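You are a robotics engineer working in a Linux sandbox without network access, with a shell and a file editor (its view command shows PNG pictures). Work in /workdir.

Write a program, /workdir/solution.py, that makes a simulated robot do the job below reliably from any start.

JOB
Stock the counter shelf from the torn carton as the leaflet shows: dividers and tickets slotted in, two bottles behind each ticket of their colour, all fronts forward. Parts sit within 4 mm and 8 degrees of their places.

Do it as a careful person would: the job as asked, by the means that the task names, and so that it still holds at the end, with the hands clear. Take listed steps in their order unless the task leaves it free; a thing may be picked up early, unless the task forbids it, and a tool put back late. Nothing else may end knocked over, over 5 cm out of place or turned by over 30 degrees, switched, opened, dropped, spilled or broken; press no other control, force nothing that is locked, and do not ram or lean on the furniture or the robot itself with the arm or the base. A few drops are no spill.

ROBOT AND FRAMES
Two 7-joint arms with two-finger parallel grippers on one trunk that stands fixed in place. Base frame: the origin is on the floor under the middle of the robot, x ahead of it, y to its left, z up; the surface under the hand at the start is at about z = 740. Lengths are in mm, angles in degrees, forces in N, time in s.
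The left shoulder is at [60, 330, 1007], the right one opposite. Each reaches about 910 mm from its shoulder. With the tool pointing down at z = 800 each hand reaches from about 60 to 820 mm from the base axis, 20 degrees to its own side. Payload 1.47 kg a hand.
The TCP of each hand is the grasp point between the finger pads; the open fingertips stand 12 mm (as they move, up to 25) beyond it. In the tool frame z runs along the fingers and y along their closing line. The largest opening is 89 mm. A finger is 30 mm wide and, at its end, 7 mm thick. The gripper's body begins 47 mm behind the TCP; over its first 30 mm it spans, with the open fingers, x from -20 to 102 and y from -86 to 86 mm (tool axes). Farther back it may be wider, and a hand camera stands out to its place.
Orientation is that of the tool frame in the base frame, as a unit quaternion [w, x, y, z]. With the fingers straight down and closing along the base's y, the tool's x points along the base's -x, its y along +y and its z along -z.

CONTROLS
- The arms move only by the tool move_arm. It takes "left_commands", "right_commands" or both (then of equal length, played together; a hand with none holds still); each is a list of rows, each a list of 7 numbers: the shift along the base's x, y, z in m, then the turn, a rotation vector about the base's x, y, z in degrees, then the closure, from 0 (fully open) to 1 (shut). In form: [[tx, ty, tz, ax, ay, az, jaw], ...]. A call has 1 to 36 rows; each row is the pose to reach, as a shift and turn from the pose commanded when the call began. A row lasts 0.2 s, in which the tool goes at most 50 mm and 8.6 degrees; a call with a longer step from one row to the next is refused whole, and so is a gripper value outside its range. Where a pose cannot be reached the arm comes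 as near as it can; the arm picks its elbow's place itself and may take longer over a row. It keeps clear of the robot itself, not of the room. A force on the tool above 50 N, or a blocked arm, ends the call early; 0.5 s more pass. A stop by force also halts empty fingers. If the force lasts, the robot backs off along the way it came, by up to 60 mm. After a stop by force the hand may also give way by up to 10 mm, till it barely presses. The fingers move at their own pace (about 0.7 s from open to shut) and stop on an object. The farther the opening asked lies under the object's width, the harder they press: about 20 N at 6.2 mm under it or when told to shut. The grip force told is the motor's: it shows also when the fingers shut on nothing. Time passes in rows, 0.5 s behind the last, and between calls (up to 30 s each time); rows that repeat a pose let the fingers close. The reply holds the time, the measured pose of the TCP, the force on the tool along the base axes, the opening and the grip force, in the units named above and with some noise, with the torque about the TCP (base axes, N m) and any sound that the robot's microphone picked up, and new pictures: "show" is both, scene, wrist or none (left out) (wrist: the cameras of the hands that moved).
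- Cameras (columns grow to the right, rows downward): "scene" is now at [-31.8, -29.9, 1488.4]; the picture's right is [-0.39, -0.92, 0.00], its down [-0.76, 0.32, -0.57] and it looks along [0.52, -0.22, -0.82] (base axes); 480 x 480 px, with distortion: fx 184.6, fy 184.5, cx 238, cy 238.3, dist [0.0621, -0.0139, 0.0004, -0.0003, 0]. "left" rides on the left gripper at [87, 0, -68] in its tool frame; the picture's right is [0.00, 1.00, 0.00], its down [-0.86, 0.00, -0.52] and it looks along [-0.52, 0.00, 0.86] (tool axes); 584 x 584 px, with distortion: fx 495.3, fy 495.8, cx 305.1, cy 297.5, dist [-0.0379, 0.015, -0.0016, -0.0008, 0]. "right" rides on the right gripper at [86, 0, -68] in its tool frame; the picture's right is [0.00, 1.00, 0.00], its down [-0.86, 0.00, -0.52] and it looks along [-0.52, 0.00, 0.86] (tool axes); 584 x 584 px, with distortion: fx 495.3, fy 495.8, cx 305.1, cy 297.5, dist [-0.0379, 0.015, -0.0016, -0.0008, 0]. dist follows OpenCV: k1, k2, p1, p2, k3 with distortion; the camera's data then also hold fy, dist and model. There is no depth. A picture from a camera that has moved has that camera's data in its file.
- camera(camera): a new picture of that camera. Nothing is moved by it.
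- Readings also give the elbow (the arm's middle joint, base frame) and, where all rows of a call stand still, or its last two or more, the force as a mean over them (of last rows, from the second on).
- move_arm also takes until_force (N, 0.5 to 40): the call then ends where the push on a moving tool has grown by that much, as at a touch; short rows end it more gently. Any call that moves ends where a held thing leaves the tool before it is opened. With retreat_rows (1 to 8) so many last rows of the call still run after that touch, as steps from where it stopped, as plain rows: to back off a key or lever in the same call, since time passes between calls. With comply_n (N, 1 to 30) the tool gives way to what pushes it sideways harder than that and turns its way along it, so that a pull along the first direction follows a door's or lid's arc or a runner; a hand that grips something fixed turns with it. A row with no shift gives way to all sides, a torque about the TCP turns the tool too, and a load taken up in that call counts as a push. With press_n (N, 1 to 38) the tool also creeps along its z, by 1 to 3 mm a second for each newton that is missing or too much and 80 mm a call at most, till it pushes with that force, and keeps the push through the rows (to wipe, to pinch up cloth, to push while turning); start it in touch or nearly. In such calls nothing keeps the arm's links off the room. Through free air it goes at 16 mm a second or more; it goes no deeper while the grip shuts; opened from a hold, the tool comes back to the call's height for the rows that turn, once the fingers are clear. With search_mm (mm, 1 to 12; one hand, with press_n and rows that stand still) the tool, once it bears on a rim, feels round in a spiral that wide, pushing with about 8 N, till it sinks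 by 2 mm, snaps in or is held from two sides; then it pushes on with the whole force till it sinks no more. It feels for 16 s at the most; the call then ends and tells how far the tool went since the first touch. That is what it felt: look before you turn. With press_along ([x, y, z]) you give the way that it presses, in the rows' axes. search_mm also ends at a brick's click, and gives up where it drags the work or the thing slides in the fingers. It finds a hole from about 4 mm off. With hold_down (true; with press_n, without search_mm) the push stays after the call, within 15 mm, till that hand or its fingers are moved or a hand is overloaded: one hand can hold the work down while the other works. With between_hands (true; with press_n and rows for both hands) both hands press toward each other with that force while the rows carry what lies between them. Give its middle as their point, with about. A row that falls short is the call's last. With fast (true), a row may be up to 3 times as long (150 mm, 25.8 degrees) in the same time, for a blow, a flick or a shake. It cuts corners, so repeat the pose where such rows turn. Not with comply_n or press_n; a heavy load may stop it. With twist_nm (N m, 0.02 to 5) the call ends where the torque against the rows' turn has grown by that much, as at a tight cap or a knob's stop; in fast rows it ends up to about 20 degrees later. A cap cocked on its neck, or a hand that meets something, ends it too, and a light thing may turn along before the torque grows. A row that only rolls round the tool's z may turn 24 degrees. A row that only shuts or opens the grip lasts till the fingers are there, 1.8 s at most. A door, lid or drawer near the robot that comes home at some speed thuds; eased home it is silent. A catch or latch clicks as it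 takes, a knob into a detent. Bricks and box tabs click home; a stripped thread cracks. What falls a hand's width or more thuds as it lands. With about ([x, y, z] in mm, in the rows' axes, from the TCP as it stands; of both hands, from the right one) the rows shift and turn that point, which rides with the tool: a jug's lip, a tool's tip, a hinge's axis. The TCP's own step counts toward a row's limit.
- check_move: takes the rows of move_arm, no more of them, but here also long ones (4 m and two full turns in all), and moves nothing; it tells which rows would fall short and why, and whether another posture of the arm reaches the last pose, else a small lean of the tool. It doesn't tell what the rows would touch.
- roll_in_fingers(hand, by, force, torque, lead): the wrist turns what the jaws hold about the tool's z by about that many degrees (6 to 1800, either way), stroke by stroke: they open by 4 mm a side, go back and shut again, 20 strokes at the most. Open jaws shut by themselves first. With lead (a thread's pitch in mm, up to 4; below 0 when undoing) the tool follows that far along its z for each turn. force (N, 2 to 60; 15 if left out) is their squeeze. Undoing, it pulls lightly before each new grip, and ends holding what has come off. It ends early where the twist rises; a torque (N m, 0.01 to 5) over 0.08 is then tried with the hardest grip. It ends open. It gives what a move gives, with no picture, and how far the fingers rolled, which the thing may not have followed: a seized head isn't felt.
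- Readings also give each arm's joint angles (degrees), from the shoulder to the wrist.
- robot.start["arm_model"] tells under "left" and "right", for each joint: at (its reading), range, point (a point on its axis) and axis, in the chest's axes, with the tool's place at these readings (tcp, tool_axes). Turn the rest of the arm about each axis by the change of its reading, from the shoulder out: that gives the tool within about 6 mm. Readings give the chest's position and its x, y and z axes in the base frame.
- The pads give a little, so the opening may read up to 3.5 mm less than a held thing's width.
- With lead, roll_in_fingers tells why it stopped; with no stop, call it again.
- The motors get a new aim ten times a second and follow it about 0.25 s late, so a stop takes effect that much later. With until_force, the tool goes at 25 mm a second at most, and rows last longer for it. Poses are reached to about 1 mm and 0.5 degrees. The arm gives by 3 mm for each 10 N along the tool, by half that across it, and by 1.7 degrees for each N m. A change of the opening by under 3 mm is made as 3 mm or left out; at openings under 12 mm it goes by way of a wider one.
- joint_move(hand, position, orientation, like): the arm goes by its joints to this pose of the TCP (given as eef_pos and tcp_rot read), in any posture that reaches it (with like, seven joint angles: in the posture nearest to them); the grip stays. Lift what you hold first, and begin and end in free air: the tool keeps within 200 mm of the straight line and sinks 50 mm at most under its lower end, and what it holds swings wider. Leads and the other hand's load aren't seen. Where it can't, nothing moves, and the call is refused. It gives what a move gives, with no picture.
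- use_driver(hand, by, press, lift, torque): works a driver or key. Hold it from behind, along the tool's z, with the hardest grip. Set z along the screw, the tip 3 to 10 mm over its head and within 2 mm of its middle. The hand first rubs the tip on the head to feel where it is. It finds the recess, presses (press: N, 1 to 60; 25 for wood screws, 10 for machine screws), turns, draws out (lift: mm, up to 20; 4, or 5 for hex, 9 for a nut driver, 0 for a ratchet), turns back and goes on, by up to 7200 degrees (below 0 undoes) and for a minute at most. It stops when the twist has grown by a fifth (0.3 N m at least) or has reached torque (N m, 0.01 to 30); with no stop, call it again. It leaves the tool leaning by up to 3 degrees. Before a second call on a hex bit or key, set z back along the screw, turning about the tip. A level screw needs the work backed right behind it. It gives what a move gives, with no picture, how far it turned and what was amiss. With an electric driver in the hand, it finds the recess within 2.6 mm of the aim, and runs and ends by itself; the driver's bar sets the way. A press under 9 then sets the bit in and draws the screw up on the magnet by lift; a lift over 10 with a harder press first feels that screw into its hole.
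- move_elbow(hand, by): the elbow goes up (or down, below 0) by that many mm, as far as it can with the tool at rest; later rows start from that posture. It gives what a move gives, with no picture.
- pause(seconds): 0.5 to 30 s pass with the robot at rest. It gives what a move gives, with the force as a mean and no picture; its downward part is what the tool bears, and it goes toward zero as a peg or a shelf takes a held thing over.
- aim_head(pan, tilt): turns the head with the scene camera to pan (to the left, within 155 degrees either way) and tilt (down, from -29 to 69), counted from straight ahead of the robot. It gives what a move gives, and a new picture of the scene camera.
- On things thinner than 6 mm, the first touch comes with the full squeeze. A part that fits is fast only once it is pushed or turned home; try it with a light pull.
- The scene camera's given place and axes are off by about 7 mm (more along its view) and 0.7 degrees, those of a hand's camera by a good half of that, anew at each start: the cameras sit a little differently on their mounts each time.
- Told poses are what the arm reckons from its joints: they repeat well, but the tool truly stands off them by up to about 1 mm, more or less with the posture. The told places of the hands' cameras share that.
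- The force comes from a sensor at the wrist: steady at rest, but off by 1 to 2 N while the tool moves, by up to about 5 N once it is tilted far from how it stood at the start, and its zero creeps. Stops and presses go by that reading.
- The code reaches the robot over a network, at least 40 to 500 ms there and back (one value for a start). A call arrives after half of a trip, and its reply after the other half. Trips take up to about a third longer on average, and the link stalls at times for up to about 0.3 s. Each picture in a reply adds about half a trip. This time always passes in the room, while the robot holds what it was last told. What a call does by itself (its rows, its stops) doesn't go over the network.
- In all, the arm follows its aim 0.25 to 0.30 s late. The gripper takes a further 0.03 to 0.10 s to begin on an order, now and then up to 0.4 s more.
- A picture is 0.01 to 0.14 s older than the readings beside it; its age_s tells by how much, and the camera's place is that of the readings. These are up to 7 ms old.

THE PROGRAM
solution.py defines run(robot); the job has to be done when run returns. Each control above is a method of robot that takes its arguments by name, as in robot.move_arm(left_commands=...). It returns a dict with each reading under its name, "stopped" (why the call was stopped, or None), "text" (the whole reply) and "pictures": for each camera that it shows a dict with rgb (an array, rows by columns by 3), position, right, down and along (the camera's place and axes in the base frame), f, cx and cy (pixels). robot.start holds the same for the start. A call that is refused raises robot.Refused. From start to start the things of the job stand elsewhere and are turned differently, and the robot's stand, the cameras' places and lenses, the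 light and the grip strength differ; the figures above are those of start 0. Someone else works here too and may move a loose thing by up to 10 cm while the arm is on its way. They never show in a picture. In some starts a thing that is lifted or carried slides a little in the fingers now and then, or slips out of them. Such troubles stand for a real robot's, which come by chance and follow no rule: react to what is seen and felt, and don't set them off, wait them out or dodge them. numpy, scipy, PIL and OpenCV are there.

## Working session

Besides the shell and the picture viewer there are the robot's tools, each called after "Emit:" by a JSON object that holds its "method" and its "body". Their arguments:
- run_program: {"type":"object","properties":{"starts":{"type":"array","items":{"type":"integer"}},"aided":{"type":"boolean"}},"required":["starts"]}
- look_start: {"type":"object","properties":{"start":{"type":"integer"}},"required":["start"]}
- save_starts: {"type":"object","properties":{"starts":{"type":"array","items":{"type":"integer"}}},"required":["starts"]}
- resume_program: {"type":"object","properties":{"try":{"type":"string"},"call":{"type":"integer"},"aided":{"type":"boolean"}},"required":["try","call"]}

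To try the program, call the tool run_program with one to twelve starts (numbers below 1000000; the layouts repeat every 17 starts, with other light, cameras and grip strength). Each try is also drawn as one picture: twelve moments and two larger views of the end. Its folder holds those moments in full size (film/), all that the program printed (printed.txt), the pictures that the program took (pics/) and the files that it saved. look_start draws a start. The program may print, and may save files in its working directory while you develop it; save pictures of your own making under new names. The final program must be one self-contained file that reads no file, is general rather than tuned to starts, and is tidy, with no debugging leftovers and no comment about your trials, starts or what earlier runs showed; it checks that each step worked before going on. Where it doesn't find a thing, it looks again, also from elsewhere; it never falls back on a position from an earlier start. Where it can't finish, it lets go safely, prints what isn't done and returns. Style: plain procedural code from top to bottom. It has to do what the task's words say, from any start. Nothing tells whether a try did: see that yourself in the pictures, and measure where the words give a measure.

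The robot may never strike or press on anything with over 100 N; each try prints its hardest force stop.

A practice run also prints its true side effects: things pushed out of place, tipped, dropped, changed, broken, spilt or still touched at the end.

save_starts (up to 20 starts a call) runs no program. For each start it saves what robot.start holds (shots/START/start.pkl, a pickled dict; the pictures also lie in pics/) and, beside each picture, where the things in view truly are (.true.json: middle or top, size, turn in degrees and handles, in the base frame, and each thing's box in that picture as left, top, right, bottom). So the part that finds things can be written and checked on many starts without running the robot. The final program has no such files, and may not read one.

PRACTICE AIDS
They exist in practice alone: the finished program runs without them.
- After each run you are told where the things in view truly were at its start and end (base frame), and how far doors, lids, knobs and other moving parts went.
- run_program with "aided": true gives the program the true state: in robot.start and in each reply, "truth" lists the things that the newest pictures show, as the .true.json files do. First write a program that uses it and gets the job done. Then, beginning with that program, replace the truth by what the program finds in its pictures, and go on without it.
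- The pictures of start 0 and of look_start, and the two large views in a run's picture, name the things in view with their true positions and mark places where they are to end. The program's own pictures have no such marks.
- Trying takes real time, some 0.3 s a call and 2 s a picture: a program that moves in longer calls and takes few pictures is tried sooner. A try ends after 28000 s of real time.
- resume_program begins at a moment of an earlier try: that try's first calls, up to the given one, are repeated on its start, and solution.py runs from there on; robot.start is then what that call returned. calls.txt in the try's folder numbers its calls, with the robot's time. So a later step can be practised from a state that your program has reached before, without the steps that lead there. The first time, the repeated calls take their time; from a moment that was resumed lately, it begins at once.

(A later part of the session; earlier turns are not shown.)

```bash
cd /workdir && ls && wc -l src/*.py && cat src/a_core.py src/b_shapes.py
```

```text
base.py
cal5.pkl
col.py
dev.py
dev_head.py
ev.py
exp1.py
exp2.py
exp3.py
exp_motion.py
f2.py
f3.py
f4.py
faces.pkl
fitmodel.py
lay.py
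lib.py
m4.pkl
m4b.pkl
mk.py
mont.py
off.py
pics
prog.py
runs
sh.sh
shapefit.py
shapes.pkl
shots
solution.py
src
start0
t1.py
t2.py
t3.py
t4.py
v
  208 src/a_core.py
  160 src/b_shapes.py
  200 src/c_pictures.py
   56 src/d_fixtures.py
  180 src/e_parts.py
   90 src/f_travel.py
  116 src/g_looking.py
  138 src/h_planning.py
   68 src/i_handling.py
  108 src/y_run.py
 1324 total
"""Stock the counter shelf as its leaflet shows: dividers, tickets, back row, front row.

The right arm does the work and its wrist camera does the looking. Lengths are in mm and
angles in degrees. A pose is a 4 x 4 matrix. A box is a pose with three half sizes.
"""
import functools
import itertools

import cv2
import numpy as np
from scipy import ndimage, optimize
from scipy.spatial.transform import Rotation

X, Y, Z = np.eye(3)
DOWN = np.diag([-1.0, 1.0, -1.0])
SHOULDER = np.array([60.0, -330.0, 1007.0])
WRIST_SPAN = 635.0
TABLE_HEIGHT = 740.0
TABLE_FRONT = 245.0
WIDE_OPEN = 89.0
LENS = np.array([86.0, 0.0, -68.0])
SIGHT = np.array([-0.52, 0.0, 0.86])

world = {}


# ------------------------------------------------------------------ geometry

def unit(vector):
    return vector / (np.linalg.norm(vector, axis=-1, keepdims=True) + 1e-12)


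def turn(axis, degrees=1.0):
    return cv2.Rodrigues(np.radians(np.asarray(axis, float) * degrees))[0]


def turn_of(rotation):
    return Rotation.from_matrix(rotation).as_rotvec(degrees=True)


def heading(degrees):
    return turn(Z, degrees) @ X


def bearing(vector):
    return np.degrees(np.arctan2(vector[1], vector[0]))


def wrapped(degrees):
    return (degrees + 180) % 360 - 180


def frame(position=(0, 0, 0), rotation=np.eye(3)):
    pose = np.eye(4)
    pose[:3, :3], pose[:3, 3] = rotation, position
    return pose


def standing(x, y, z, yaw):
    return frame((x, y, z), turn(Z, yaw))


def inverse(pose):
    return frame(-pose[:3, 3] @ pose[:3, :3], pose[:3, :3].T)


def apply(pose, points):
    return np.asarray(points) @ pose[:3, :3].T + pose[:3, 3]


def shifted(pose, shift):
    return frame(pose[:3, 3] + shift, pose[:3, :3])


def turned_about(pose, rotation, pivot):
    return frame(pivot + rotation @ (pose[:3, 3] - pivot), rotation @ pose[:3, :3])


def difference(a, b):
    """Distance and angle between two poses."""
    return np.linalg.norm(a[:3, 3] - b[:3, 3]), np.linalg.norm(turn_of(a[:3, :3] @ b[:3, :3].T))


def lattice(*axes):
    return np.stack(np.meshgrid(*axes, indexing="ij"), -1)


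# ------------------------------------------------------------------ the arm

def azimuth(position):
    return bearing(position - SHOULDER)


def tool_rotation(yaw, swing=(0, 0, 0)):
    """Fingers down, turned about the vertical by yaw, then swung about a level axis."""
    return turn(Z, yaw) @ turn(swing) @ DOWN


def yaw_and_swing(pose):
    """Undo tool_rotation, with the yaw counted within the range of the last joint."""
    axis = np.cross(-Z, pose[:3, 2])
    swing = unit(axis) * np.degrees(np.arctan2(np.linalg.norm(axis), -pose[2, 2]))
    yaw = bearing((turn(-swing) @ pose[:3, :3] @ DOWN)[:, 0])
    middle = azimuth(pose[:3, 3]) - 168
    return middle + wrapped(yaw - middle), turn(Z, -yaw) @ swing


def stretch(pose):
    """How far the wrist has to be from the shoulder."""
    arm = pose[:3, 3] - 247 * pose[:3, 2] - SHOULDER
    along = arm @ pose[:3, 2]
    return np.hypot(along, np.sqrt(max(arm @ arm - along ** 2, 0)) - 76)


def tilt_of(axis):
    return np.degrees(np.arccos(np.clip(axis[2], -1, 1)))


def reachable(pose):
    return (tilt_of(-pose[:3, 2]) < 66 and 200 < stretch(pose) <= WRIST_SPAN
            and -310 < yaw_and_swing(pose)[0] - azimuth(pose[:3, 3]) < -20)


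def eased(pose, pivot):
    """Lean the tool about the pivot just so far that the arm reaches."""
    axis = heading(azimuth(pose[:3, 3]) - 90)
    for lean in np.arange(0, 60, 0.5):
        leaned = turned_about(pose, turn(axis, lean), pivot)
        if stretch(leaned) <= WRIST_SPAN:
            break
    return leaned


def between(start, end, step=36.0):
    """Poses from start to end that take the wrist the way round that it can go."""
    (yaw0, swing0), (yaw1, swing1) = yaw_and_swing(start), yaw_and_swing(end)
    shift = end[:3, 3] - start[:3, 3]
    count = int(max(np.linalg.norm(shift) / step, (abs(yaw1 - yaw0) + np.linalg.norm(swing1 - swing0)) / 7.5)) + 1
    return [frame(start[:3, 3] + shift * t, tool_rotation(yaw0 + (yaw1 - yaw0) * t, swing0 + (swing1 - swing0) * t))
            for t in np.arange(1, count + 1) / count]


def measured_pose():
    w, x, y, z = world["reply"]["right_tcp_rot"]
    return frame(world["reply"]["right_eef_pos"], Rotation.from_quat([x, y, z, w]).as_matrix())


def opening():
    return world["reply"]["right_gripper_width"]


def rows_for(poses):
    start = world["commanded"]
    return [[*((pose[:3, 3] - start[:3, 3]) / 1000).tolist(), *turn_of(pose[:3, :3] @ start[:3, :3].T).tolist(), world["jaw"]]
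            for pose in poses]


def move(poses, width=None, step=40.0, hold=1, **options):
    """Go through the poses. Returns None on arrival, else "lost", "touch" or "short"."""
    if width is not None:
        world["jaw"] = float(np.clip(1 - width / WIDE_OPEN, 0, 1))
    path, last = [], world["commanded"]
    for pose in poses:
        shift, twist = pose[:3, 3] - last[:3, 3], turn_of(pose[:3, :3] @ last[:3, :3].T)
        count = int(max(np.linalg.norm(shift) / step, np.linalg.norm(twist) / 8.2)) + 1
        path += [frame(last[:3, 3] + shift * t, turn(twist, t) @ last[:3, :3]) for t in np.arange(1, count + 1) / count]
        last = pose
    path += [last] * hold
    for first in range(0, len(path), 36):
        piece = path[first:first + 36]
        reply = world["reply"] = world["robot"].move_arm(right_commands=rows_for(piece), **options)
        distance, angle = difference(measured_pose(), piece[-1])
        if reply["stopped"] or distance > 5 or angle > 4:
            world["commanded"] = measured_pose()
            if not reply["stopped"]:
                return "short"
            return "lost" if "left the tool" in reply["stopped"] else "touch"
        world["commanded"] = piece[-1]
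    return None


def raise_elbow():
    """Bring the elbow back over the arm's own plane when it has drifted to one side."""
    joints = world["reply"]["right_joint angles"]
    if abs(joints[2]) < 45 or abs(joints[1]) < 10:
        return
    pose = world["commanded"]
    around = azimuth(pose[:3, 3])
    like = [around, 0.0, 0.0, joints[3], 0.0, joints[5], float(np.clip(around - yaw_and_swing(pose)[0] - 180, -170, 170))]
    try:
        world["reply"] = world["robot"].joint_move(hand="right", position=world["reply"]["right_eef_pos"],
                                                   orientation=world["reply"]["right_tcp_rot"], like=[float(a) for a in like])
    except world["robot"].Refused:
        return
    world["commanded"] = measured_pose()


def stow_left_arm():
    shift = (np.array([330.0, 520.0, 1130.0]) - world["reply"]["left_eef_pos"]) / 1000
    count = int(np.linalg.norm(shift) / 0.04) + 1
    world["reply"] = world["robot"].move_arm(left_commands=[[*(shift * k / count).tolist(), 0, 0, 0, 0] for k in range(1, count + 1)])


def viewpoint(target, yaw, tilt, distance):
    """Tool pose whose camera looks at the target along the yaw, tilted from straight down."""
    rotation = tool_rotation(yaw, -Y * (tilt - 31))
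    return eased(frame(target - rotation @ (LENS + distance * SIGHT), rotation), target)


# ------------------------------------------------------------------ shapes
# Boxes are kept as rows: three axes, the middle, the half sizes. The fixtures' x runs away
# from the robot. A part stands on its origin, with x along its width and its front toward -y.

def blocks(*extents):
    """Boxes from their extents (x from, x to, y from, y to, z from, z to)."""
    ends = np.array(extents, float).reshape(-1, 3, 2)
    return np.concatenate([np.tile(np.eye(3), (len(ends), 1, 1)), ends.mean(2)[:, None], abs(np.diff(ends))[:, None, :, 0] / 2], 1)


def placed(boxes, pose):
    moved = boxes.copy()
    moved[:, :4] = boxes[:, :4] @ pose[:3, :3].T
    moved[:, 3] += pose[:3, 3]
    return moved


def grown(boxes, margin):
    bigger = boxes.copy()
    bigger[:, 4] += margin
    return bigger


def corners(boxes):
    signs = np.array(list(itertools.product((-1, 1), repeat=3)))
    return boxes[:, 3:4] + (signs * boxes[:, 4:5]) @ boxes[:, :3]


def rim(x, y, half_x, half_y, z):
    points = [(x + i * half_x, y + j * half_y, z) for i, j in ((-1, -1), (1, -1), (1, 1), (-1, 1))]
    return list(zip(points, points[1:] + points[:1]))


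def dotted(lines, spacing=5.0):
    """Points along the lines, and the direction at each."""
    points, directions = [], []
    for start, end in np.array(lines, float):
        count = max(2, int(np.linalg.norm(end - start) / spacing))
        points += list(np.linspace(start, end, count + 2)[1:-1])
        directions += [unit(end - start)] * count
    return np.array(points), np.array(directions)


LANES = {"pink": 105.0, "yellow": 35.0, "blue": -35.0, "black": -105.0}
DIVIDER_SLOTS = (-70.0, 0.0, 70.0)
BOTTLE_ROWS = (22.5, -22.5)
SHELF_FLOOR = 30.0
TICKET_SLOT = (-76.5, 19.5)
TICKET_SOCKETS = [(x, -72.0) for x in (-75.0, -25.0, 25.0, 75.0)]
DIVIDER_SOCKETS = [(0.0, y) for y in (16.0, 58.0, 100.0)]
RACK_FLOOR = 8.0


def shelf_shape():
    boxes = [(-67.5, 67.5, -140, 140, 0, 30), (-70.4, -67.5, -140, 140, 0, 46), (-82.5, -67.5, -140, 140, 0, 32),
             (67.5, 70.4, -140, 140, 0, 99.5)]
    lines = [((x, -140, z), (x, 140, z)) for x, z in ((-67.5, 46), (-70.4, 46), (-82.5, 32), (-82.5, 0), (67.5, 99.5), (67.5, 46))]
    for side in (-1, 1):
        inner, outer = side * 140, side * 143.8
        boxes.append((-70.2, 70.2, inner, outer, 0, 85))
        lines += [((-82.5, inner, 0), (-82.5, inner, 32)), ((-82.5, inner, 32), (-70.4, inner, 32)),
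                  ((-70.2, inner, 85), (67.5, inner, 85)), ((-70.2, outer, 85), (67.5, outer, 85)),
                  ((-70.2, outer, 85), (-70.2, outer, 0)), ((-53.5, inner, 30), (53.5, inner, 30))]
        for y in LANES.values():
            low, high = (y + way * (35 if abs(y + way * 35) > 100 else 29.6) for way in (-1, 1))
            boxes.append((side * 53.5, side * 67.5, low, high, 0, 46))
            lines += [((side * 53.5, low, z), (side * 53.5, high, z)) for z in (30, 46)]
        for y, way in itertools.product(DIVIDER_SLOTS, (-1, 1)):
            lines += [((side * 53.5, y + way * 5.4, 46), (side * 67.5, y + way * 5.4, 46)),
                      ((side * 53.5, y + way * 2.5, 30), (side * 53.5, y + way * 2.5, 41))]
    for y in LANES.values():
        lines += rim(-77.3, y, 3.2, 28.5, 32)
    return dict(boxes=blocks(*boxes), edges=dotted(lines))


def rack_shape():
    boxes, lines = [(-100, 100, -125, 125, 0, 8)], rim(0, 0, 99.9, 124.7, 8)
    for sockets, half_x, half_y in ((TICKET_SOCKETS, 7.6, 32), (DIVIDER_SOCKETS, 72.6, 7.7)):
        for x, y in sockets:
            boxes.append((x - half_x, x + half_x, y - half_y, y + half_y, 0, 20))
            lines += rim(x, y, half_x, half_y, 8) + rim(x, y, half_x, half_y, 20) + rim(x, y, half_x - 3.1, half_y - 3.1, 20)
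    return dict(boxes=blocks(*boxes), edges=dotted(lines))


def ring_shape(heights, half_widths, half_depths, squareness, boxes):
    """A part as a stack of rounded rectangles, closed below and above."""
    angles = np.arange(40) * np.pi / 20
    power = np.pad(np.broadcast_to(squareness, len(heights)), 1, "edge")[:, None]
    radius = (abs(np.cos(angles)) ** power + abs(np.sin(angles)) ** power) ** (-1 / power)
    mesh = np.stack([np.r_[0.01, half_widths, 0.01][:, None] * radius * np.cos(angles),
                     np.r_[0.01, half_depths, 0.01][:, None] * radius * np.sin(angles),
                     np.pad(heights, 1, "edge")[:, None] + 0 * radius], -1)
    beside = np.roll(mesh, -1, 1)
    return dict(mesh=mesh, boxes=blocks(*boxes), height=heights[-1],
                normals=unit(np.cross(beside[1:] - mesh[:-1], mesh[1:] - beside[:-1])),
                middles=(mesh[1:] + mesh[:-1] + beside[1:] + beside[:-1]) / 4)


def bottle_shape(half_widths, squareness):
    heights = [0, 2.6, 8, 21, 36, 52, 67, 83, 95, 101.5, 106, 109, 109.01, 135]
    half_depths = [13.4, 14.9, 15.1, 15.2, 15.3, 15.3, 15.3, 15.3, 15.0, 14.8, 14.3, 13.9, 13.5, 12.2]
    return ring_shape(heights, half_widths + [19.4, 17.0], half_depths, [squareness] * 12 + [2.6, 2.6],
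                      [(-26.5, 26.5, -15.5, 15.5, 0, 109), (-19, 19, -13.2, 13.2, 109, 135)])


SHAPES = {
    "shelf": shelf_shape(),
    "rack": rack_shape(),
    "carton": dict(boxes=blocks((-125, 125, -142, 142, 0, 5), (-125, -119, -142, 142, 0, 85), (119, 125, -142, 142, 0, 85),
                                (-125, 125, -142, -136, 0, 85), (-125, 125, 136, 142, 0, 85))),
    "leaflet": dict(boxes=placed(blocks((0, 60, -212, 212, 0, 300)), frame(rotation=turn(Y, 27)))),
    "divider": ring_shape([0, 14, 28, 43, 49, 53.6, 56.9, 58], [66.5] * 4 + [65.3, 62.1, 57.2, 51.5], [2] * 8, 60,
                          [(-66.5, 66.5, -2, 2, 0, 58)]),
    "ticket": dict(ring_shape([0, 14, 29, 43], [26] * 4, [2] * 4, 60, [(-26, 26, -2, 2, 0, 43)]),
                   price_box=dotted([[(x, -2.1, z) for x, z, _ in line] for line in rim(0, 22.3, 22.7, 7.7, 0)], 2.6)),
    "pink": bottle_shape([22.3, 23.7, 25.2, 26.2, 24.4, 21.9, 21.6, 23.0, 23.8, 22.7, 21.4, 20.2], 2.4),
    "yellow": bottle_shape([20.5, 23.5, 24.6, 26.0, 26.4, 25.6, 24.3, 21.7, 19.7, 19.4, 19.4, 19.4], 2.2),
    "blue": bottle_shape([18.8, 20.0, 20.5, 21.7, 22.8, 24.0, 25.3, 26.4, 26.6, 26.4, 24.3, 20.0], 3.1),
    "black": bottle_shape([24.5, 26.0, 26.4, 26.6, 26.7, 26.7, 26.7, 26.7, 26.7, 26.7, 25.8, 23.4], 4.3),
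}


def new_thing(kind, pose, colour=None):
    return dict(kind=kind, colour=colour, pose=pose, shape=SHAPES[colour if kind == "bottle" else kind], faced=False, views=[], moves=0)


def boxes_of(things):
    return np.concatenate([placed(thing["shape"]["boxes"], thing["pose"]) for thing in things] + [np.zeros((0, 5, 3))])


def middle_of(part):
    return apply(part["pose"], Z * part["shape"]["height"] / 2)


def others(*excluded):
    """Every thing whose place is known, but for the given ones."""
    return [thing for thing in world["things"] if thing["pose"] is not None and not any(thing is other for other in excluded)]


def parts(*kinds):
    return [thing for thing in world["things"] if thing["kind"] in kinds]


def fingertip(width):
    return 25 - 0.93 * (55 - np.sqrt(55 ** 2 - (width / 2 - 8) ** 2))


def finger_boxes(width):
    """Both fingers and their linkage, in the tool frame."""
    tip, extents = fingertip(width), []
    for half_x, inner, outer, back, front in ((14, 0, 7, 11, 0), (15, 0, 13.5, 44, 11), (10, 2, 21, 53, 44),
                                              (10, 2, 35, 61, 53), (10, 2, 51, 100, 61)):
        outer = min(width / 2 + outer, 87)
        extents += [(-half_x, half_x, side * (width / 2 + inner), side * outer, tip - back, tip - front) for side in (-1, 1)]
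    return blocks(*extents)


PALM_BOXES = blocks((-20, 20, -53, 53, -77, -47), (-38, 38, -53, 53, -150, -77), (20, 102, -25, 25, -125, -52), (-46, 46, -46, 46, -290, -150))
```

```bash
cd /workdir && cat src/c_pictures.py src/d_fixtures.py
```

```text
# ------------------------------------------------------------------ pictures

CUES = {  # hue, saturation and brightness, the last as a share of the picture's grey
    "black": ((0, 360), (0.0, 0.30), (0.0, 0.42)),
    "pink": ((285, 338), (0.11, 1), (0.3, 9)),
    "yellow": ((43, 60), (0.45, 1), (0.35, 9)),
    "blue": ((192, 245), (0.33, 1), (0.2, 9)),
    "green": ((68, 115), (0.35, 1), (0.2, 9)),
    "glass": ((145, 188), (0.06, 0.22), (0.5, 9)),
    "card": ((15, 41), (0.3, 1), (0.1, 0.72)),
    "wood": ((20, 41), (0.24, 1), (0.72, 9)),
    "grey": ((0, 360), (0.0, 0.06), (0.42, 9)),
}
CUE = {name: number for number, name in enumerate(CUES, 1)}
UNSEEN = 255


def camera_of(view):
    return view["told"] @ world["mount"]


def eye_of(view):
    return camera_of(view)[:3, 3]


def project(view, points):
    camera, picture = camera_of(view), view["lens"]
    local = (points - camera[:3, 3]) @ camera[:3, :3]
    x, y = (local[..., axis] / np.maximum(local[..., 2], 1.0) for axis in (0, 1))
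    k1, k2, p1, p2 = picture["dist"][:4]
    square = np.minimum(x * x + y * y, 1.5)
    scale = 1 + k1 * square + k2 * square ** 2 + 2 * (p1 * y + p2 * x).clip(-0.1, 0.1)
    return np.stack([picture["f"] * (x * scale + p2 * square) + picture["cx"], picture["fy"] * (y * scale + p1 * square) + picture["cy"]], -1)


def view_from(picture):
    """A wrist picture with its colour cast taken out and each pixel given a cue."""
    rgb = cv2.GaussianBlur(picture["rgb"].astype(np.float32), (0, 0), 0.8) + 1
    sample = rgb[::5, ::5].reshape(-1, 3)
    level = sample.mean(1)
    greyish = (np.ptp(sample, axis=1) < 0.25 * level) & (level > 0.5 * np.percentile(level, 80))
    greyish |= not greyish.any()
    world["casts"].append(np.median(sample[greyish] / level[greyish, None], 0))
    rgb /= (np.median(world["casts"], 0) * np.percentile(level[greyish], 60)).astype(np.float32)
    hsv = cv2.cvtColor(cv2.GaussianBlur(rgb, (0, 0), 0.8), cv2.COLOR_RGB2HSV)
    cues = np.zeros(rgb.shape[:2], np.uint8)
    for name, limits in CUES.items():
        cues[cv2.inRange(hsv, *map(tuple, np.array(limits, float).T.tolist())) > 0] = CUE[name]
    cues[hsv[..., 2] < 0.2] = CUE["black"]
    axes = Rotation.from_matrix(np.array([picture["right"], picture["down"], picture["along"]], float).T).as_matrix()
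    view = dict(told=frame(picture["position"], axes), lens={key: picture[key] for key in ("f", "fy", "cx", "cy", "dist")},
                rgb=rgb, tones=np.sqrt(rgb + 0.05), cues=cues)
    rays = lattice(np.arange(len(cues)) - picture["cy"], np.arange(len(cues)) - picture["cx"], [picture["f"]])[:, :, 0] @ axes.T[[1, 0, 2]]
    off_table = rays[..., 0] * (view["told"][2, 3] - TABLE_HEIGHT) < rays[..., 2] * (view["told"][0, 3] - TABLE_FRONT)
    cues[off_table & (cues == CUE["black"])] = UNSEEN
    fingers = placed(grown(finger_boxes(opening()), 4.5), measured_pose())
    for outline in project(view, corners(fingers)):
        cv2.fillConvexPoly(cues, cv2.convexHull(outline.clip(-5000, 5000).astype(np.int32)), UNSEEN)
    cues[:3], cues[-3:], cues[:, :3], cues[:, -3:] = (UNSEEN,) * 4
    return view


def cues_at(view, points):
    pixels = np.round(project(view, points)).clip(0, len(view["cues"]) - 1).astype(int)
    return view["cues"][pixels[..., 1], pixels[..., 0]]


def sampled(image, pixels):
    return cv2.remap(image, pixels.astype(np.float32), None, cv2.INTER_LINEAR, borderMode=cv2.BORDER_REPLICATE)


def screened(eye, points, boxes):
    """Which points have one of the boxes between them and the eye."""
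    if not len(points):
        return np.zeros(0, bool)
    middle = points.mean(0)
    along = np.clip((boxes[:, 3] - eye) @ (middle - eye) / np.sum((middle - eye) ** 2), 0, 1)
    aside = np.linalg.norm(eye + along[:, None] * (middle - eye) - boxes[:, 3], axis=1)
    boxes = boxes[aside < np.linalg.norm(boxes[:, 4], axis=1) + np.linalg.norm(points - middle, axis=1).max()]
    start = np.einsum("bij,bj->bi", boxes[:, :3], eye - boxes[:, 3])
    way = ((points - eye) @ boxes[:, :3].reshape(-1, 3).T).reshape(len(points), -1, 3) + 1e-9
    low, high = (-boxes[:, 4] - start) / way, (boxes[:, 4] - start) / way
    enter, leave = np.minimum(low, high).max(2), np.maximum(low, high).min(2)
    return ((enter < leave) & (enter < 1) & (leave > 0)).any(1)


def in_sight(view, points, thing):
    """Which points on the thing the camera can see."""
    own = thing["shape"]["boxes"].copy()
    own[:, 4] = own[:, 4] * (0.7, 0.7, 0.97) if thing["kind"] == "bottle" else own[:, 4] - 0.7
    seen = cues_at(view, points) != UNSEEN
    seen[seen] = ~screened(eye_of(view), points[seen], np.concatenate([placed(own, thing["pose"]), grown(boxes_of(others(thing)), -0.7)]))
    return seen


# ------------------------------------------------------------------ fitting shapes to edges

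def outline_of(thing, view):
    """The points where the view should show an edge of the thing, and that edge's direction."""
    shape, pose = thing["shape"], thing["pose"]
    if "edges" in shape:
        points, directions = shape["edges"]
    else:
        mesh = shape["mesh"]
        facing = np.sum((apply(inverse(pose), eye_of(view)) - shape["middles"]) * shape["normals"], -1) > 0
        crease = np.sum(shape["normals"][1:] * shape["normals"][:-1], -1) < 0.5
        ring, around = np.nonzero((facing[1:] != facing[:-1]) | (crease & facing[1:]))
        starts, ends = mesh[ring + 1, around], mesh[ring + 1, (around + 1) % mesh.shape[1]]
        ring, around = np.nonzero(facing != np.roll(facing, 1, 1))
        upright = mesh[ring + 1, around, 2] - mesh[ring, around, 2] > 1
        starts, ends = np.r_[starts, mesh[ring, around][upright]], np.r_[ends, mesh[ring + 1, around][upright]]
        counts = np.round(np.linalg.norm(ends - starts, axis=1) / 2.6).astype(int)
        which = np.repeat(np.arange(len(counts)), counts)
        share = (np.arange(len(which)) - np.repeat(np.cumsum(counts) - counts, counts) + 0.5) / counts[which]
        points, directions = starts[which] + (ends - starts)[which] * share[:, None], unit(ends - starts)[which]
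        if "price_box" in shape and thing["faced"] and unit(eye_of(view) - pose[:3, 3]) @ pose[:3, 1] < -0.25:
            points, directions = np.r_[points, shape["price_box"][0]], np.r_[directions, shape["price_box"][1]]
    points, directions = apply(pose, points), directions @ pose[:3, :3].T
    seen = in_sight(view, points, thing)
    return points[seen], directions[seen]


def find_edges(thing, view, reach, slide=0):
    """Look across the expected outline for edges, after sliding it as a whole to where it fits best.

    Returns the outline's points, their normals in the picture, and how far along these the edge is (NaN for none).
    """
    points, directions = outline_of(thing, view)
    if len(points) < 20:
        return points[:0], np.zeros((0, 2)), np.zeros(0)
    pixels = project(view, points)
    along = unit(project(view, points + directions) - pixels)
    normals = along[:, ::-1] * (-1, 1)
    span = int(reach + 1.5 * slide) + 2
    steps = np.arange(-span, span + 0.1, 0.5)
    across = pixels[:, None] + steps[:, None] * normals[:, None]
    profile = sum(sampled(view["tones"], across + offset * along[:, None]) for offset in (-1.5, 0, 1.5)) / 3
    slope = np.linalg.norm(np.roll(profile, -1, 1) - np.roll(profile, 1, 1), axis=2)
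    slope[:, [0, -1]] = 0
    rows, expected = np.arange(len(points)), np.zeros(len(points))
    if slide:
        offsets = lattice(*[np.arange(-slide, slide + 1)] * 2).reshape(-1, 2) @ normals.T
        strength = ndimage.gaussian_filter1d(slope / (slope + 0.06), 1.5, axis=1)
        expected = offsets[strength[rows, np.round(2 * (offsets + span)).astype(int)].sum(1).argmax()]
    peaks = (slope >= np.roll(slope, -1, 1)) & (slope > np.roll(slope, 1, 1)) & (slope > 0.014)
    away = (steps - expected[:, None]) / reach
    merit = peaks * np.sqrt(slope) * np.exp(-away ** 2) * (abs(away) <= 1)
    best = merit.argmax(1).clip(1, len(steps) - 2)
    before, at, after = (slope[rows, best + k] for k in (-1, 0, 1))
    offset = steps[best] + 0.25 * (before - after) / np.minimum(before - 2 * at + after, -1e-6)
    return points, normals, np.where(merit.max(1) > 0, offset, np.nan)


FREE = (30, 30, 30, 30, 30, 30)
LEVEL = (30, 30, 0.5, 0.01, 0.01, 30)


def fit(things, views, stages, slack=LEVEL, calibrate=False):
    """Move the things until their outlines lie on the edges in the views.

    A stage is the reach and slide of one search for edges. The slack says how readily a thing
    shifts and turns along each base axis. With calibrate, the camera's seat on the hand is fitted too.
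    """
    count = 6 * len(things)
    stiffness = 1 / np.r_[np.tile(slack, len(things)), np.repeat((3, 0.4) if calibrate else (1e-4, 1e-4), 3), np.full(3 * len(views), 0.25)] ** 2
    total = np.zeros(len(stiffness))
    for reach, slide in stages:
        slopes, misses = [], []
        for (i, thing), (j, view) in itertools.product(enumerate(things), enumerate(views)):
            points, normals, offsets = find_edges(thing, view, reach, slide)
            points, normals, offsets = (array[np.isfinite(offsets)] for array in (points, normals, offsets))
            camera = camera_of(view)
            push = np.einsum("nkd,nd->nk", project(view, points[:, None] + np.eye(3)) - project(view, points)[:, None], normals)
            slope = np.zeros((len(points), len(total)))
            slope[:, 6 * i:6 * i + 6] = np.c_[push, np.radians(np.cross(points - pivot_of(thing), push))]
            slope[:, count:count + 6] = -np.c_[push @ camera[:3, :3], np.radians(np.cross(points - camera[:3, 3], push)) @ camera[:3, :3]]
            slope[:, count + 6 + 3 * j:count + 9 + 3 * j] = push
            slopes.append(slope)
            misses.append(offsets)
        slopes, misses = np.concatenate(slopes), np.concatenate(misses)
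        change = np.zeros(len(total))
        for scale in np.geomspace(reach + slide, max(0.6, reach / 4), 5):
            weights = 0.3 / (1 + ((slopes @ change - misses) / scale) ** 2)
            change = np.linalg.solve((slopes.T * weights) @ slopes + np.diag(stiffness), (slopes.T * weights) @ misses - stiffness * total)
        total[:count + 6] += change[:count + 6]
        for thing, step in zip(things, change[:count].reshape(-1, 6)):
            thing["pose"] = shifted(turned_about(thing["pose"], turn(step[3:]), pivot_of(thing)), step[:3])
        world["mount"] = world["mount"] @ frame(change[count:count + 3], turn(change[count + 3:count + 6]))


def pivot_of(thing):
    return middle_of(thing) if "height" in thing["shape"] else thing["pose"][:3, 3]


def edge_support(thing, views):
    """The share of the expected outline that the views show."""
    offsets = np.concatenate([find_edges(thing, view, 3)[2] for view in views])
    return np.sum(abs(offsets) < 1.5) / (len(offsets) + 10)


# ------------------------------------------------------------------ finding the fixtures

AREA = ((220.0, 1000.0), (-930.0, 430.0))


def patch(cue, half_x, half_y, z):
    """Marks for a rectangle: its cue just inside the border, and not just outside."""
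    inside, outside = (dotted(rim(0, 0, half_x + margin, half_y + margin, z), 30)[0] for margin in (-12, 14))
    return [(cue, point, 1 / len(inside)) for point in inside] + [(cue, point, -0.7 / len(outside)) for point in outside]


def drawing(y, z, spacing, drop):
    """Marks for a row of pink, yellow and blue bottles drawn on the leaflet."""
    return [(colour, (0.51 * (z - k * drop), y - k * spacing, z - k * drop), 1 / 12) for k, colour in enumerate(("pink", "yellow", "blue"))]


MARKS = {
    "shelf": patch("glass", 53.5, 140, 30) + [("green", (-76, y, 32), 1 / 20) for y in np.linspace(-130, 130, 10)],
    "rack": patch("wood", 100, 125, 8),
    "carton": patch("card", 125, 142, 35),
    "leaflet": drawing(178, 68, 17, 4) + drawing(66, 84, 25, 8) + drawing(-82, 70, 30, 0) + drawing(-127, 187, 17.5, 4),
}


def share_of_cue(views, points, cue):
    """For each point, the share of the views that see the cue there."""
    seen = np.array([cues_at(view, points) for view in views])
    return (seen == CUE[cue]).sum(0) / ((seen != UNSEEN).sum(0) + 0.5)


def locate(kind, views, step=4.0):
    """Where on the table a fixture's marks agree best with the views, and how well."""
    xs, ys = (np.arange(low, high, step) for low, high in AREA)
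    maps = {}
    for cue, point, _ in MARKS[kind]:
        if (cue, point[2]) not in maps:
            share = share_of_cue(views, lattice(xs, ys, [TABLE_HEIGHT + point[2]])[:, :, 0], cue)
            maps[cue, point[2]] = np.pad(ndimage.gaussian_filter(share, 1.0), 60).astype(np.float32)
    best = (-np.inf, None)
    for yaw in np.arange(-60, 60.1, 1.5):
        score = np.zeros((len(xs), len(ys)), np.float32)
        for cue, point, weight in MARKS[kind]:
            i, j = np.round(turn(Z, yaw) @ point / step).astype(int)[:2] + 60
            score += weight * maps[cue, point[2]][i:i + len(xs), j:j + len(ys)]
        i, j = np.unravel_index(score.argmax(), score.shape)
        if score[i, j] > best[0]:
            best = (score[i, j], standing(xs[i], ys[j], TABLE_HEIGHT, yaw))
    return best


def socket_poses(kind):
    """Where plates of this kind stand in the rack."""
    sockets, yaw = (TICKET_SOCKETS, -90) if kind == "ticket" else (DIVIDER_SOCKETS, 0)
    return [world["rack"]["pose"] @ standing(x, y, RACK_FLOOR, yaw) for x, y in sockets]
```

```bash
cd /workdir && cat src/e_parts.py src/f_travel.py src/g_looking.py
```

```text
# ------------------------------------------------------------------ finding the parts

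VOXEL = 6.0
ROUGH = ((6, 8), (5, 0), (3, 0))
SURE = 0.7
FINE = ((3, 0), (2, 0), (2, 0))
PRINT_LEVELS = {"pink": 0.023, "yellow": 0.034, "blue": 0.048, "black": 0.043}


def within(points, boxes):
    local = np.einsum("bij,nbj->nbi", boxes[:, :3], points[:, None] - boxes[:, 3])
    return (abs(local) <= boxes[:, 4]).all(2).any(1)


def table_height():
    return TABLE_HEIGHT if world["shelf"]["pose"] is None else world["shelf"]["pose"][2, 3]


def floor_under(point):
    """The height of the table, or of the floor of the shelf or the carton, under a point."""
    for kind in ("shelf", "carton", "rack"):
        half = SHAPES[kind]["boxes"][0, 4]
        if world[kind]["pose"] is not None and (abs(apply(inverse(world[kind]["pose"]), point)[:2]) < half[:2]).all():
            return table_height() + 2 * half[2]
    return table_height()


def showing(part, views, most=6):
    """The nearest few views that have the part in the picture."""
    ends = apply(part["pose"], np.outer((0.3, 0.6, 0.9), Z) * part["shape"]["height"])
    good = [view for view in views if np.sum(cues_at(view, ends) != UNSEEN) >= 2]
    return sorted(good, key=lambda view: np.linalg.norm(view["told"][:3, 3] - ends[1]))[:most]


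def colour_support(part, views):
    """The share of the part's visible skin that has its colour."""
    skin = part["shape"]["middles"][1:-1, ::2].reshape(-1, 3) * (0.85, 0.85, 1)
    normals = part["shape"]["normals"][1:-1, ::2].reshape(-1, 3)
    agree = []
    for view in views:
        eye = apply(inverse(part["pose"]), eye_of(view))
        points = apply(part["pose"], skin[np.sum(unit(eye - skin) * normals, 1) > 0.15])
        points = points[~screened(eye_of(view), points, boxes_of(others(part)))]
        cues = cues_at(view, points)
        agree += list(cues[cues != UNSEEN] == CUE[part["colour"]])
    return np.sum(agree) / (len(agree) + 5)


def likeness(part, views):
    """From 0 to 1, how well the views bear out the part at its pose."""
    if not views:
        return 0.0
    return edge_support(part, views) * (min(1.0, colour_support(part, views) / 0.25) if part["colour"] else 1.0)


def best_fit(part, guesses, views, slack):
    """Fit the part from each guessed pose and leave it at the best. Returns its likeness there."""
    tried = []
    for guess in guesses:
        part["pose"] = guess
        near = showing(part, views)
        if near:
            fit([part], near, ROUGH, slack)
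            tried.append((likeness(part, near), part["pose"], near))
    if not tried:
        return 0.0
    _, part["pose"], near = max(tried, key=lambda entry: entry[0])
    fit([part], near, ROUGH + FINE, slack)
    return likeness(part, near)


def stand_if_upright(part):
    """A bottle that is all but upright on its floor is so exactly."""
    middle = middle_of(part)
    if part["kind"] == "bottle" and tilt_of(part["pose"][:3, 2]) < 3 and abs(part["pose"][2, 3] - floor_under(middle)) < 3.5:
        part["pose"] = standing(*middle[:2], floor_under(middle), bearing(part["pose"][:3, 0]))


def refit(part, views):
    """Fit the part where it is believed to be, or else near there. Returns its likeness."""
    if not views:
        return 0.0
    believed = part["pose"]
    fit([part], views, FINE, FREE)
    score, pose = likeness(part, views), part["pose"]
    if score < 0.8:
        wider = best_fit(part, [believed], views, FREE)
        if wider > score + 0.03:
            score, pose = wider, part["pose"]
    part["pose"] = pose if score >= SURE else believed
    stand_if_upright(part)
    return score


def print_on(part, view, side):
    """How richly printed a face of the part looks: above 0 like a front, below 0 like a back, 0 if not well seen."""
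    low, high, depth = (41, 76, 15) if part["kind"] == "bottle" else (11, 32, 2)
    points = apply(part["pose"], lattice(np.arange(-15, 16), [side * depth], np.arange(low, high))[:, 0])
    if unit(eye_of(view) - middle_of(part)) @ part["pose"][:3, 1] * side < 0.45:
        return 0.0
    seen = ndimage.binary_erosion(in_sight(view, points.reshape(-1, 3), part).reshape(points.shape[:2]), iterations=3)
    if seen.sum() < 150:
        return 0.0
    face = np.log(sampled(view["rgb"], project(view, points)) + 0.5)
    detail = np.linalg.norm(cv2.GaussianBlur(face, (0, 0), 1) - cv2.GaussianBlur(face, (0, 0), 2), axis=2)
    return np.log(np.percentile(detail[seen], 80) / PRINT_LEVELS[part["colour"]])


def read_facing(part, views):
    """Turn the part's pose so that its front is where the print is. Its facing stays unsure if no face shows well."""
    if part["kind"] == "divider":
        part["faced"] = True
        return
    evidence = sum(-side * max((print_on(part, view, side) for view in views), key=abs) for side in (-1, 1))
    if abs(evidence) > 0.3:
        part["faced"] = True
        part["pose"] = part["pose"] @ standing(0, 0, 0, 180 * (evidence < 0))


def voxels_of(views):
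    """The points over the table, with the cue that each view sees there."""
    points = lattice(*(np.arange(low, high, VOXEL) for low, high in AREA), TABLE_HEIGHT + np.arange(3, 200, VOXEL)).astype(np.float32)
    return points, np.array([cues_at(view, points) for view in views])


def cloud_of(part, views, voxels):
    """For each voxel that no known thing fills, how surely the views show the part's colour there."""
    points, cues = voxels
    cloud = np.zeros(points.shape[:3], np.float32)
    likely = (cues == CUE[part["colour"]]).sum(0) >= np.maximum(2, 0.3 * (cues != UNSEEN).sum(0))
    known = boxes_of(others(part))
    spots = np.argwhere(likely)
    for piece in np.array_split(spots, len(spots) // 3000 + 1):
        index = tuple(piece.T)
        seen = np.array([cue[index] for cue in cues])
        counts = np.array([~screened(eye_of(view), points[index], known) for view in views]) & (seen != UNSEEN)
        share = np.sum(counts & (seen == CUE[part["colour"]]), 0) / (counts.sum(0) + 0.7)
        cloud[index] = share * ~within(points[index], grown(boxes_of(others(part, world["shelf"], world["rack"], world["carton"])), 5))
    return cloud


def best_rod(cloud, points, tilts):
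    """The middle and direction of the bottle-long line that runs through the most of the cloud."""
    thin = ndimage.gaussian_filter(cloud, 1.5) - 0.7 * ndimage.gaussian_filter(cloud, 5.0)
    spots = np.argwhere(thin > 0.1)
    if tilts == [0]:
        spots = spots[abs(points[tuple(spots.T)][:, 2] - TABLE_HEIGHT - 88) < VOXEL]
    best = (0.1, None)
    for tilt in tilts if len(spots) else []:
        for way in np.linspace(0, 360, 1 + int(24 * np.sin(np.radians(tilt))), endpoint=False):
            direction = turn(heading(way), tilt) @ Z
            line = spots[:, None] + np.outer(np.linspace(-48, 48, 9), direction) / VOXEL
            score = ndimage.map_coordinates(thin, line.T, order=1).mean(0)
            if score.max() > best[0]:
                best = (score.max(), (points[tuple(spots[score.argmax()])].astype(float), direction))
    return best[1]


def search_bottle(part, views, voxels, upright):
    """Look for a bottle of the part's colour that is not known yet, upright or in any pose."""
    cloud, points = cloud_of(part, views, voxels), voxels[0]
    for _ in range(6):
        rod = best_rod(cloud, points, [0] if upright else list(range(0, 91, 15)))
        if rod is None:
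            break
        middle, direction = rod
        if upright:
            guesses = [standing(*middle[:2], floor_under(middle), yaw) for yaw in range(0, 180, 30)]
        else:
            across = unit(np.cross(direction, Z + 0.01 * X))
            guesses = [frame(middle - axis * 67, turn(axis, roll) @ np.c_[across, np.cross(axis, across), axis])
                       for axis in (direction, -direction) for roll in (0, 60, 120)]
        if best_fit(part, guesses, views, LEVEL if upright else FREE) > SURE:
            return True
        offset = points - middle
        cloud[np.linalg.norm(offset - (offset @ direction).clip(-50, 50)[..., None] * direction, axis=-1) < 18] = 0
    part["pose"] = None
    return False

# ------------------------------------------------------------------ keeping clear of things

MAP_CORNER = np.array([0, -1100])
MAP_SIZE = np.array([1200, 1700])
WALLS = (440.0, -605.0)  # the back and right walls, from the middle of the shelf


def relief(things):
    """The height of the highest thing over each square millimetre of the table."""
    heights = np.full(MAP_SIZE, table_height(), np.float32)
    boxes = boxes_of(things)
    for box, ends in zip(boxes, corners(boxes)[..., :2]):
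        (x0, y0), (x1, y1) = (np.clip(end - MAP_CORNER, 0, MAP_SIZE).astype(int) for end in (ends.min(0), ends.max(0) + 1))
        start = (lattice(np.arange(x0, x1) + MAP_CORNER[0], np.arange(y0, y1) + MAP_CORNER[1], [0.0])[:, :, 0] - box[3]) @ box[:3].T
        low, high = ((side * box[4] - start) / (box[:3, 2] + 1e-9) for side in (-1, 1))
        enter, leave = np.minimum(low, high).max(2), np.maximum(low, high).min(2)
        heights[x0:x1, y0:y1] = np.maximum(heights[x0:x1, y0:y1], np.where(enter < leave, leave, 0))
    return heights


def widened(heights, margin):
    return cv2.dilate(heights, np.ones((2 * margin + 1, 2 * margin + 1), np.uint8))


def height_at(heights, points):
    cells = np.clip(np.round(points[..., :2]) - MAP_CORNER, 0, MAP_SIZE - 1).astype(int)
    return heights[cells[..., 0], cells[..., 1]]


def skin_of(boxes, spacing):
    """Points all over the faces of the boxes."""
    points = []
    for box in boxes:
        grid = lattice(*(np.linspace(-1, 1, int(2 * half / spacing) + 2) for half in box[4])).reshape(-1, 3)
        points.append(box[3] + (grid[abs(grid).max(1) == 1] * box[4]) @ box[:3])
    return np.concatenate(points)


@functools.cache
def hand_points(width):
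    return np.concatenate([skin_of(finger_boxes(width), 5), skin_of(PALM_BOXES, 8)])


def headroom(pose, points, heights):
    """How far the points, carried by the tool at this pose, are above the relief."""
    points = apply(pose, points)
    if world["shelf"]["pose"] is not None:
        x, y, _ = apply(inverse(world["shelf"]["pose"]), points).T
        if x.max() > WALLS[0] or y.min() < WALLS[1]:
            return -np.inf
    return (points[:, 2] - height_at(heights, points)).min()


def route(end, points, heights, bow):
    """Up, across in a bow and down again, just so high that the points stay above the relief."""
    start = world["commanded"]
    aside = heading(bearing(end[:3, 3] - start[:3, 3] + X * 0.1) + 90)
    level = min(start[2, 3], end[2, 3])
    while level < 1260:
        first, last = (shifted(pose, Z * max(0, level - pose[2, 3])) for pose in (start, end))
        line = [first] + between(first, last)
        across = [shifted(pose, aside * bow * np.sin(t)) for pose, t in zip(line, np.linspace(0, np.pi, len(line)))]
        up, across, down = ([eased(pose, pose[:3, 3]) for pose in leg] for leg in (between(start, first), across, between(last, end)))
        lack = -min(headroom(pose, points, heights) for pose in across)
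        if min(pose[0, 3] for pose in across) < min(start[0, 3], end[0, 3], TABLE_FRONT + 90) - 1:
            return None
        if lack <= 0:
            return up + across + across[-1:] + down[:-1] + [end]
        level += min(lack + 3, 60)
    return None


def travel(end, width=None, load=None):
    """Take the hand, and what it holds, over everything to the pose. Returns what move returns."""
    heights = widened(relief(others(load)), 16)
    points = hand_points(round(max(width or 0, opening())))
    if load is not None:
        points = np.concatenate([points, skin_of(placed(load["shape"]["boxes"], inverse(load["grip"])), 8)])
    floor = table_height() + (140 if load is None or load["kind"] == "bottle" else 0)
    bows = (0, 70, -70, 140, -140)
    routes = (route(end, points, np.maximum(heights, floor) + 32, bow) for bow in bows)
    routes = (poses for poses in routes if poses)
    if load is None:
        poses = next(routes, None)
    else:
        poses = min(routes, default=None, key=lambda poses: np.sum(
            1 + ((height_at(heights, np.array(poses)[:, :3, 3]) - table_height()) / 45) ** 2))
    return move(poses, width) if poses else "short"


# ------------------------------------------------------------------ looking

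# Places of the hand for an overview (x, y, yaw). Those on the right are counted from the shelf's y.
LEFT_OUTLOOKS = ((450, -200, -20), (380, 120, -30), (450, 150, -60), (410, -80, -90), (380, -110, -60), (580, -110, -60), (450, -140, -100))
RIGHT_OUTLOOKS = ((600, -200, -120), (640, -290, -160), (560, -60, -200), (630, -80, -250), (410, -280, -270), (340, -300, -310),
                  (480, -360, -330), (560, -360, -320))
LEAST_SCORE = {"shelf": 0.7, "rack": 0.3, "carton": 0.3, "leaflet": 0.2}


def snapshot():
    return view_from(world["robot"].camera(camera="right")["pictures"]["right"])


def look_from(poses):
    views = []
    for pose in poses:
        travel(pose, WIDE_OPEN)
        views.append(snapshot())
        raise_elbow()
    return views


def outlooks(places, shift):
    poses = [frame((x + shift[0], y + shift[1], 1150), tool_rotation(yaw, -Y * 9)) for x, y, yaw in places]
    return [eased(pose, pose[:3, 3]) for pose in poses]


def overview(shift=(0, 0)):
    """Views of the whole table. The shelf is found on the way, as it tells where the wall is."""
    views = look_from(outlooks(LEFT_OUTLOOKS, shift))
    if world["shelf"]["pose"] is None:
        score, pose = locate("shelf", views)
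        if score < LEAST_SCORE["shelf"]:
            return views
        world["shelf"]["pose"] = pose
    return views + look_from(outlooks(RIGHT_OUTLOOKS, (shift[0], world["shelf"]["pose"][1, 3] + shift[1])))


def find_fixtures():
    """Find shelf, rack, carton and leaflet. Returns the views, or None if one stays unfound."""
    views = []
    for shift in ((0, 0), (60, 50), (-30, -50)):
        views += overview(shift)
        for kind in MARKS:
            score, pose = locate(kind, views)
            world[kind]["pose"] = pose if score > LEAST_SCORE[kind] else None
        if all(world[kind]["pose"] is not None for kind in MARKS):
            return views
    return None


def calibrate():
    """Fit the shelf, the rack and the camera's seat from close by. Returns the views, or None on a poor fit."""
    shelf, rack = world["shelf"], world["rack"]
    views = []
    for aside in (0, -25):
        views += look_from([viewpoint(apply(thing["pose"], (x, 0, 35)), yaw + aside, 31, 340) for thing, x, yaw in (
            (shelf, 0, -250), (shelf, -20, -170), (shelf, -20, -90), (shelf, 0, -20), (rack, 0, -10), (rack, 0, -90), (rack, 0, -170))])
        for stages in (((4, 14), (4, 8)), ((3, 4), (3, 0), (2, 0), (2, 0)), ()):
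            for plate, pose in zip(parts("divider") + parts("ticket"), socket_poses("divider") + socket_poses("ticket")):
                plate["pose"] = pose
            fit([shelf, rack], views, stages, calibrate=True)
        if min(edge_support(shelf, views), edge_support(rack, views)) > SURE:
            return views
    return None


def read_tickets(views):
    """Give each ticket in the rack the colour that it shows."""
    tickets = parts("ticket")
    shares = np.zeros((len(tickets), len(LANES)))
    for (i, ticket), (j, colour) in itertools.product(enumerate(tickets), enumerate(LANES)):
        ticket["colour"] = colour
        shares[i, j] = colour_support(ticket, showing(ticket, views))
    for i, j in zip(*optimize.linear_sum_assignment(-shares)):
        tickets[i]["colour"] = list(LANES)[j]


def find_bottles(views):
    voxels = voxels_of(views)
    for upright, bottle in itertools.product((True, False), parts("bottle")):
        if bottle["pose"] is None:
            search_bottle(bottle, views, voxels, upright)


def vantages(part):
    """Two viewpoints that show the part's faces well and from different sides."""
    middle, front = middle_of(part), -part["pose"][:3, 1]
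    points = apply(part["pose"], part["shape"]["mesh"][1:-1, 2::5].reshape(-1, 3))
    boxes, heights = boxes_of(others(part)), widened(relief(others()), 16)
    poses = [viewpoint(middle, yaw, tilt, 300) for yaw, tilt in itertools.product(range(0, 360, 15), (20, 35, 50))]
    poses = [pose for pose in poses if reachable(pose) and headroom(pose, hand_points(WIDE_OPEN), heights) > 32]
    if not poses:
        return []
    eyes = np.array([apply(pose, LENS) for pose in poses])
    sights = unit(eyes - middle)
    merit = (0.25 + abs(sights @ front)) * np.array([1.1 - screened(eye, points, boxes).mean() for eye in eyes])
    apart = np.cross(sights[:, None], sights)
    if part["kind"] == "bottle":
        pairs = np.linalg.norm(apart, axis=2) * (1 + (np.outer(sights @ front, sights @ front) < 0))
    else:
        pairs = abs(apart[..., 2])
        merit *= 1 + (sights @ front > 0.3) * (part["kind"] == "ticket")
    chosen = [poses[i] for i in np.unravel_index(np.argmax(pairs * np.outer(merit, merit)), pairs.shape)]
    return sorted(chosen, key=lambda pose: abs(yaw_and_swing(pose)[0] - yaw_and_swing(world["commanded"])[0]))


def inspect(part):
    """Look at the part from close by and bring its pose and facing up to date. False if it is not there."""
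    part["views"] = look_from(vantages(part))
    if refit(part, part["views"]) < SURE:
        return False
    read_facing(part, part["views"])
    return True
```

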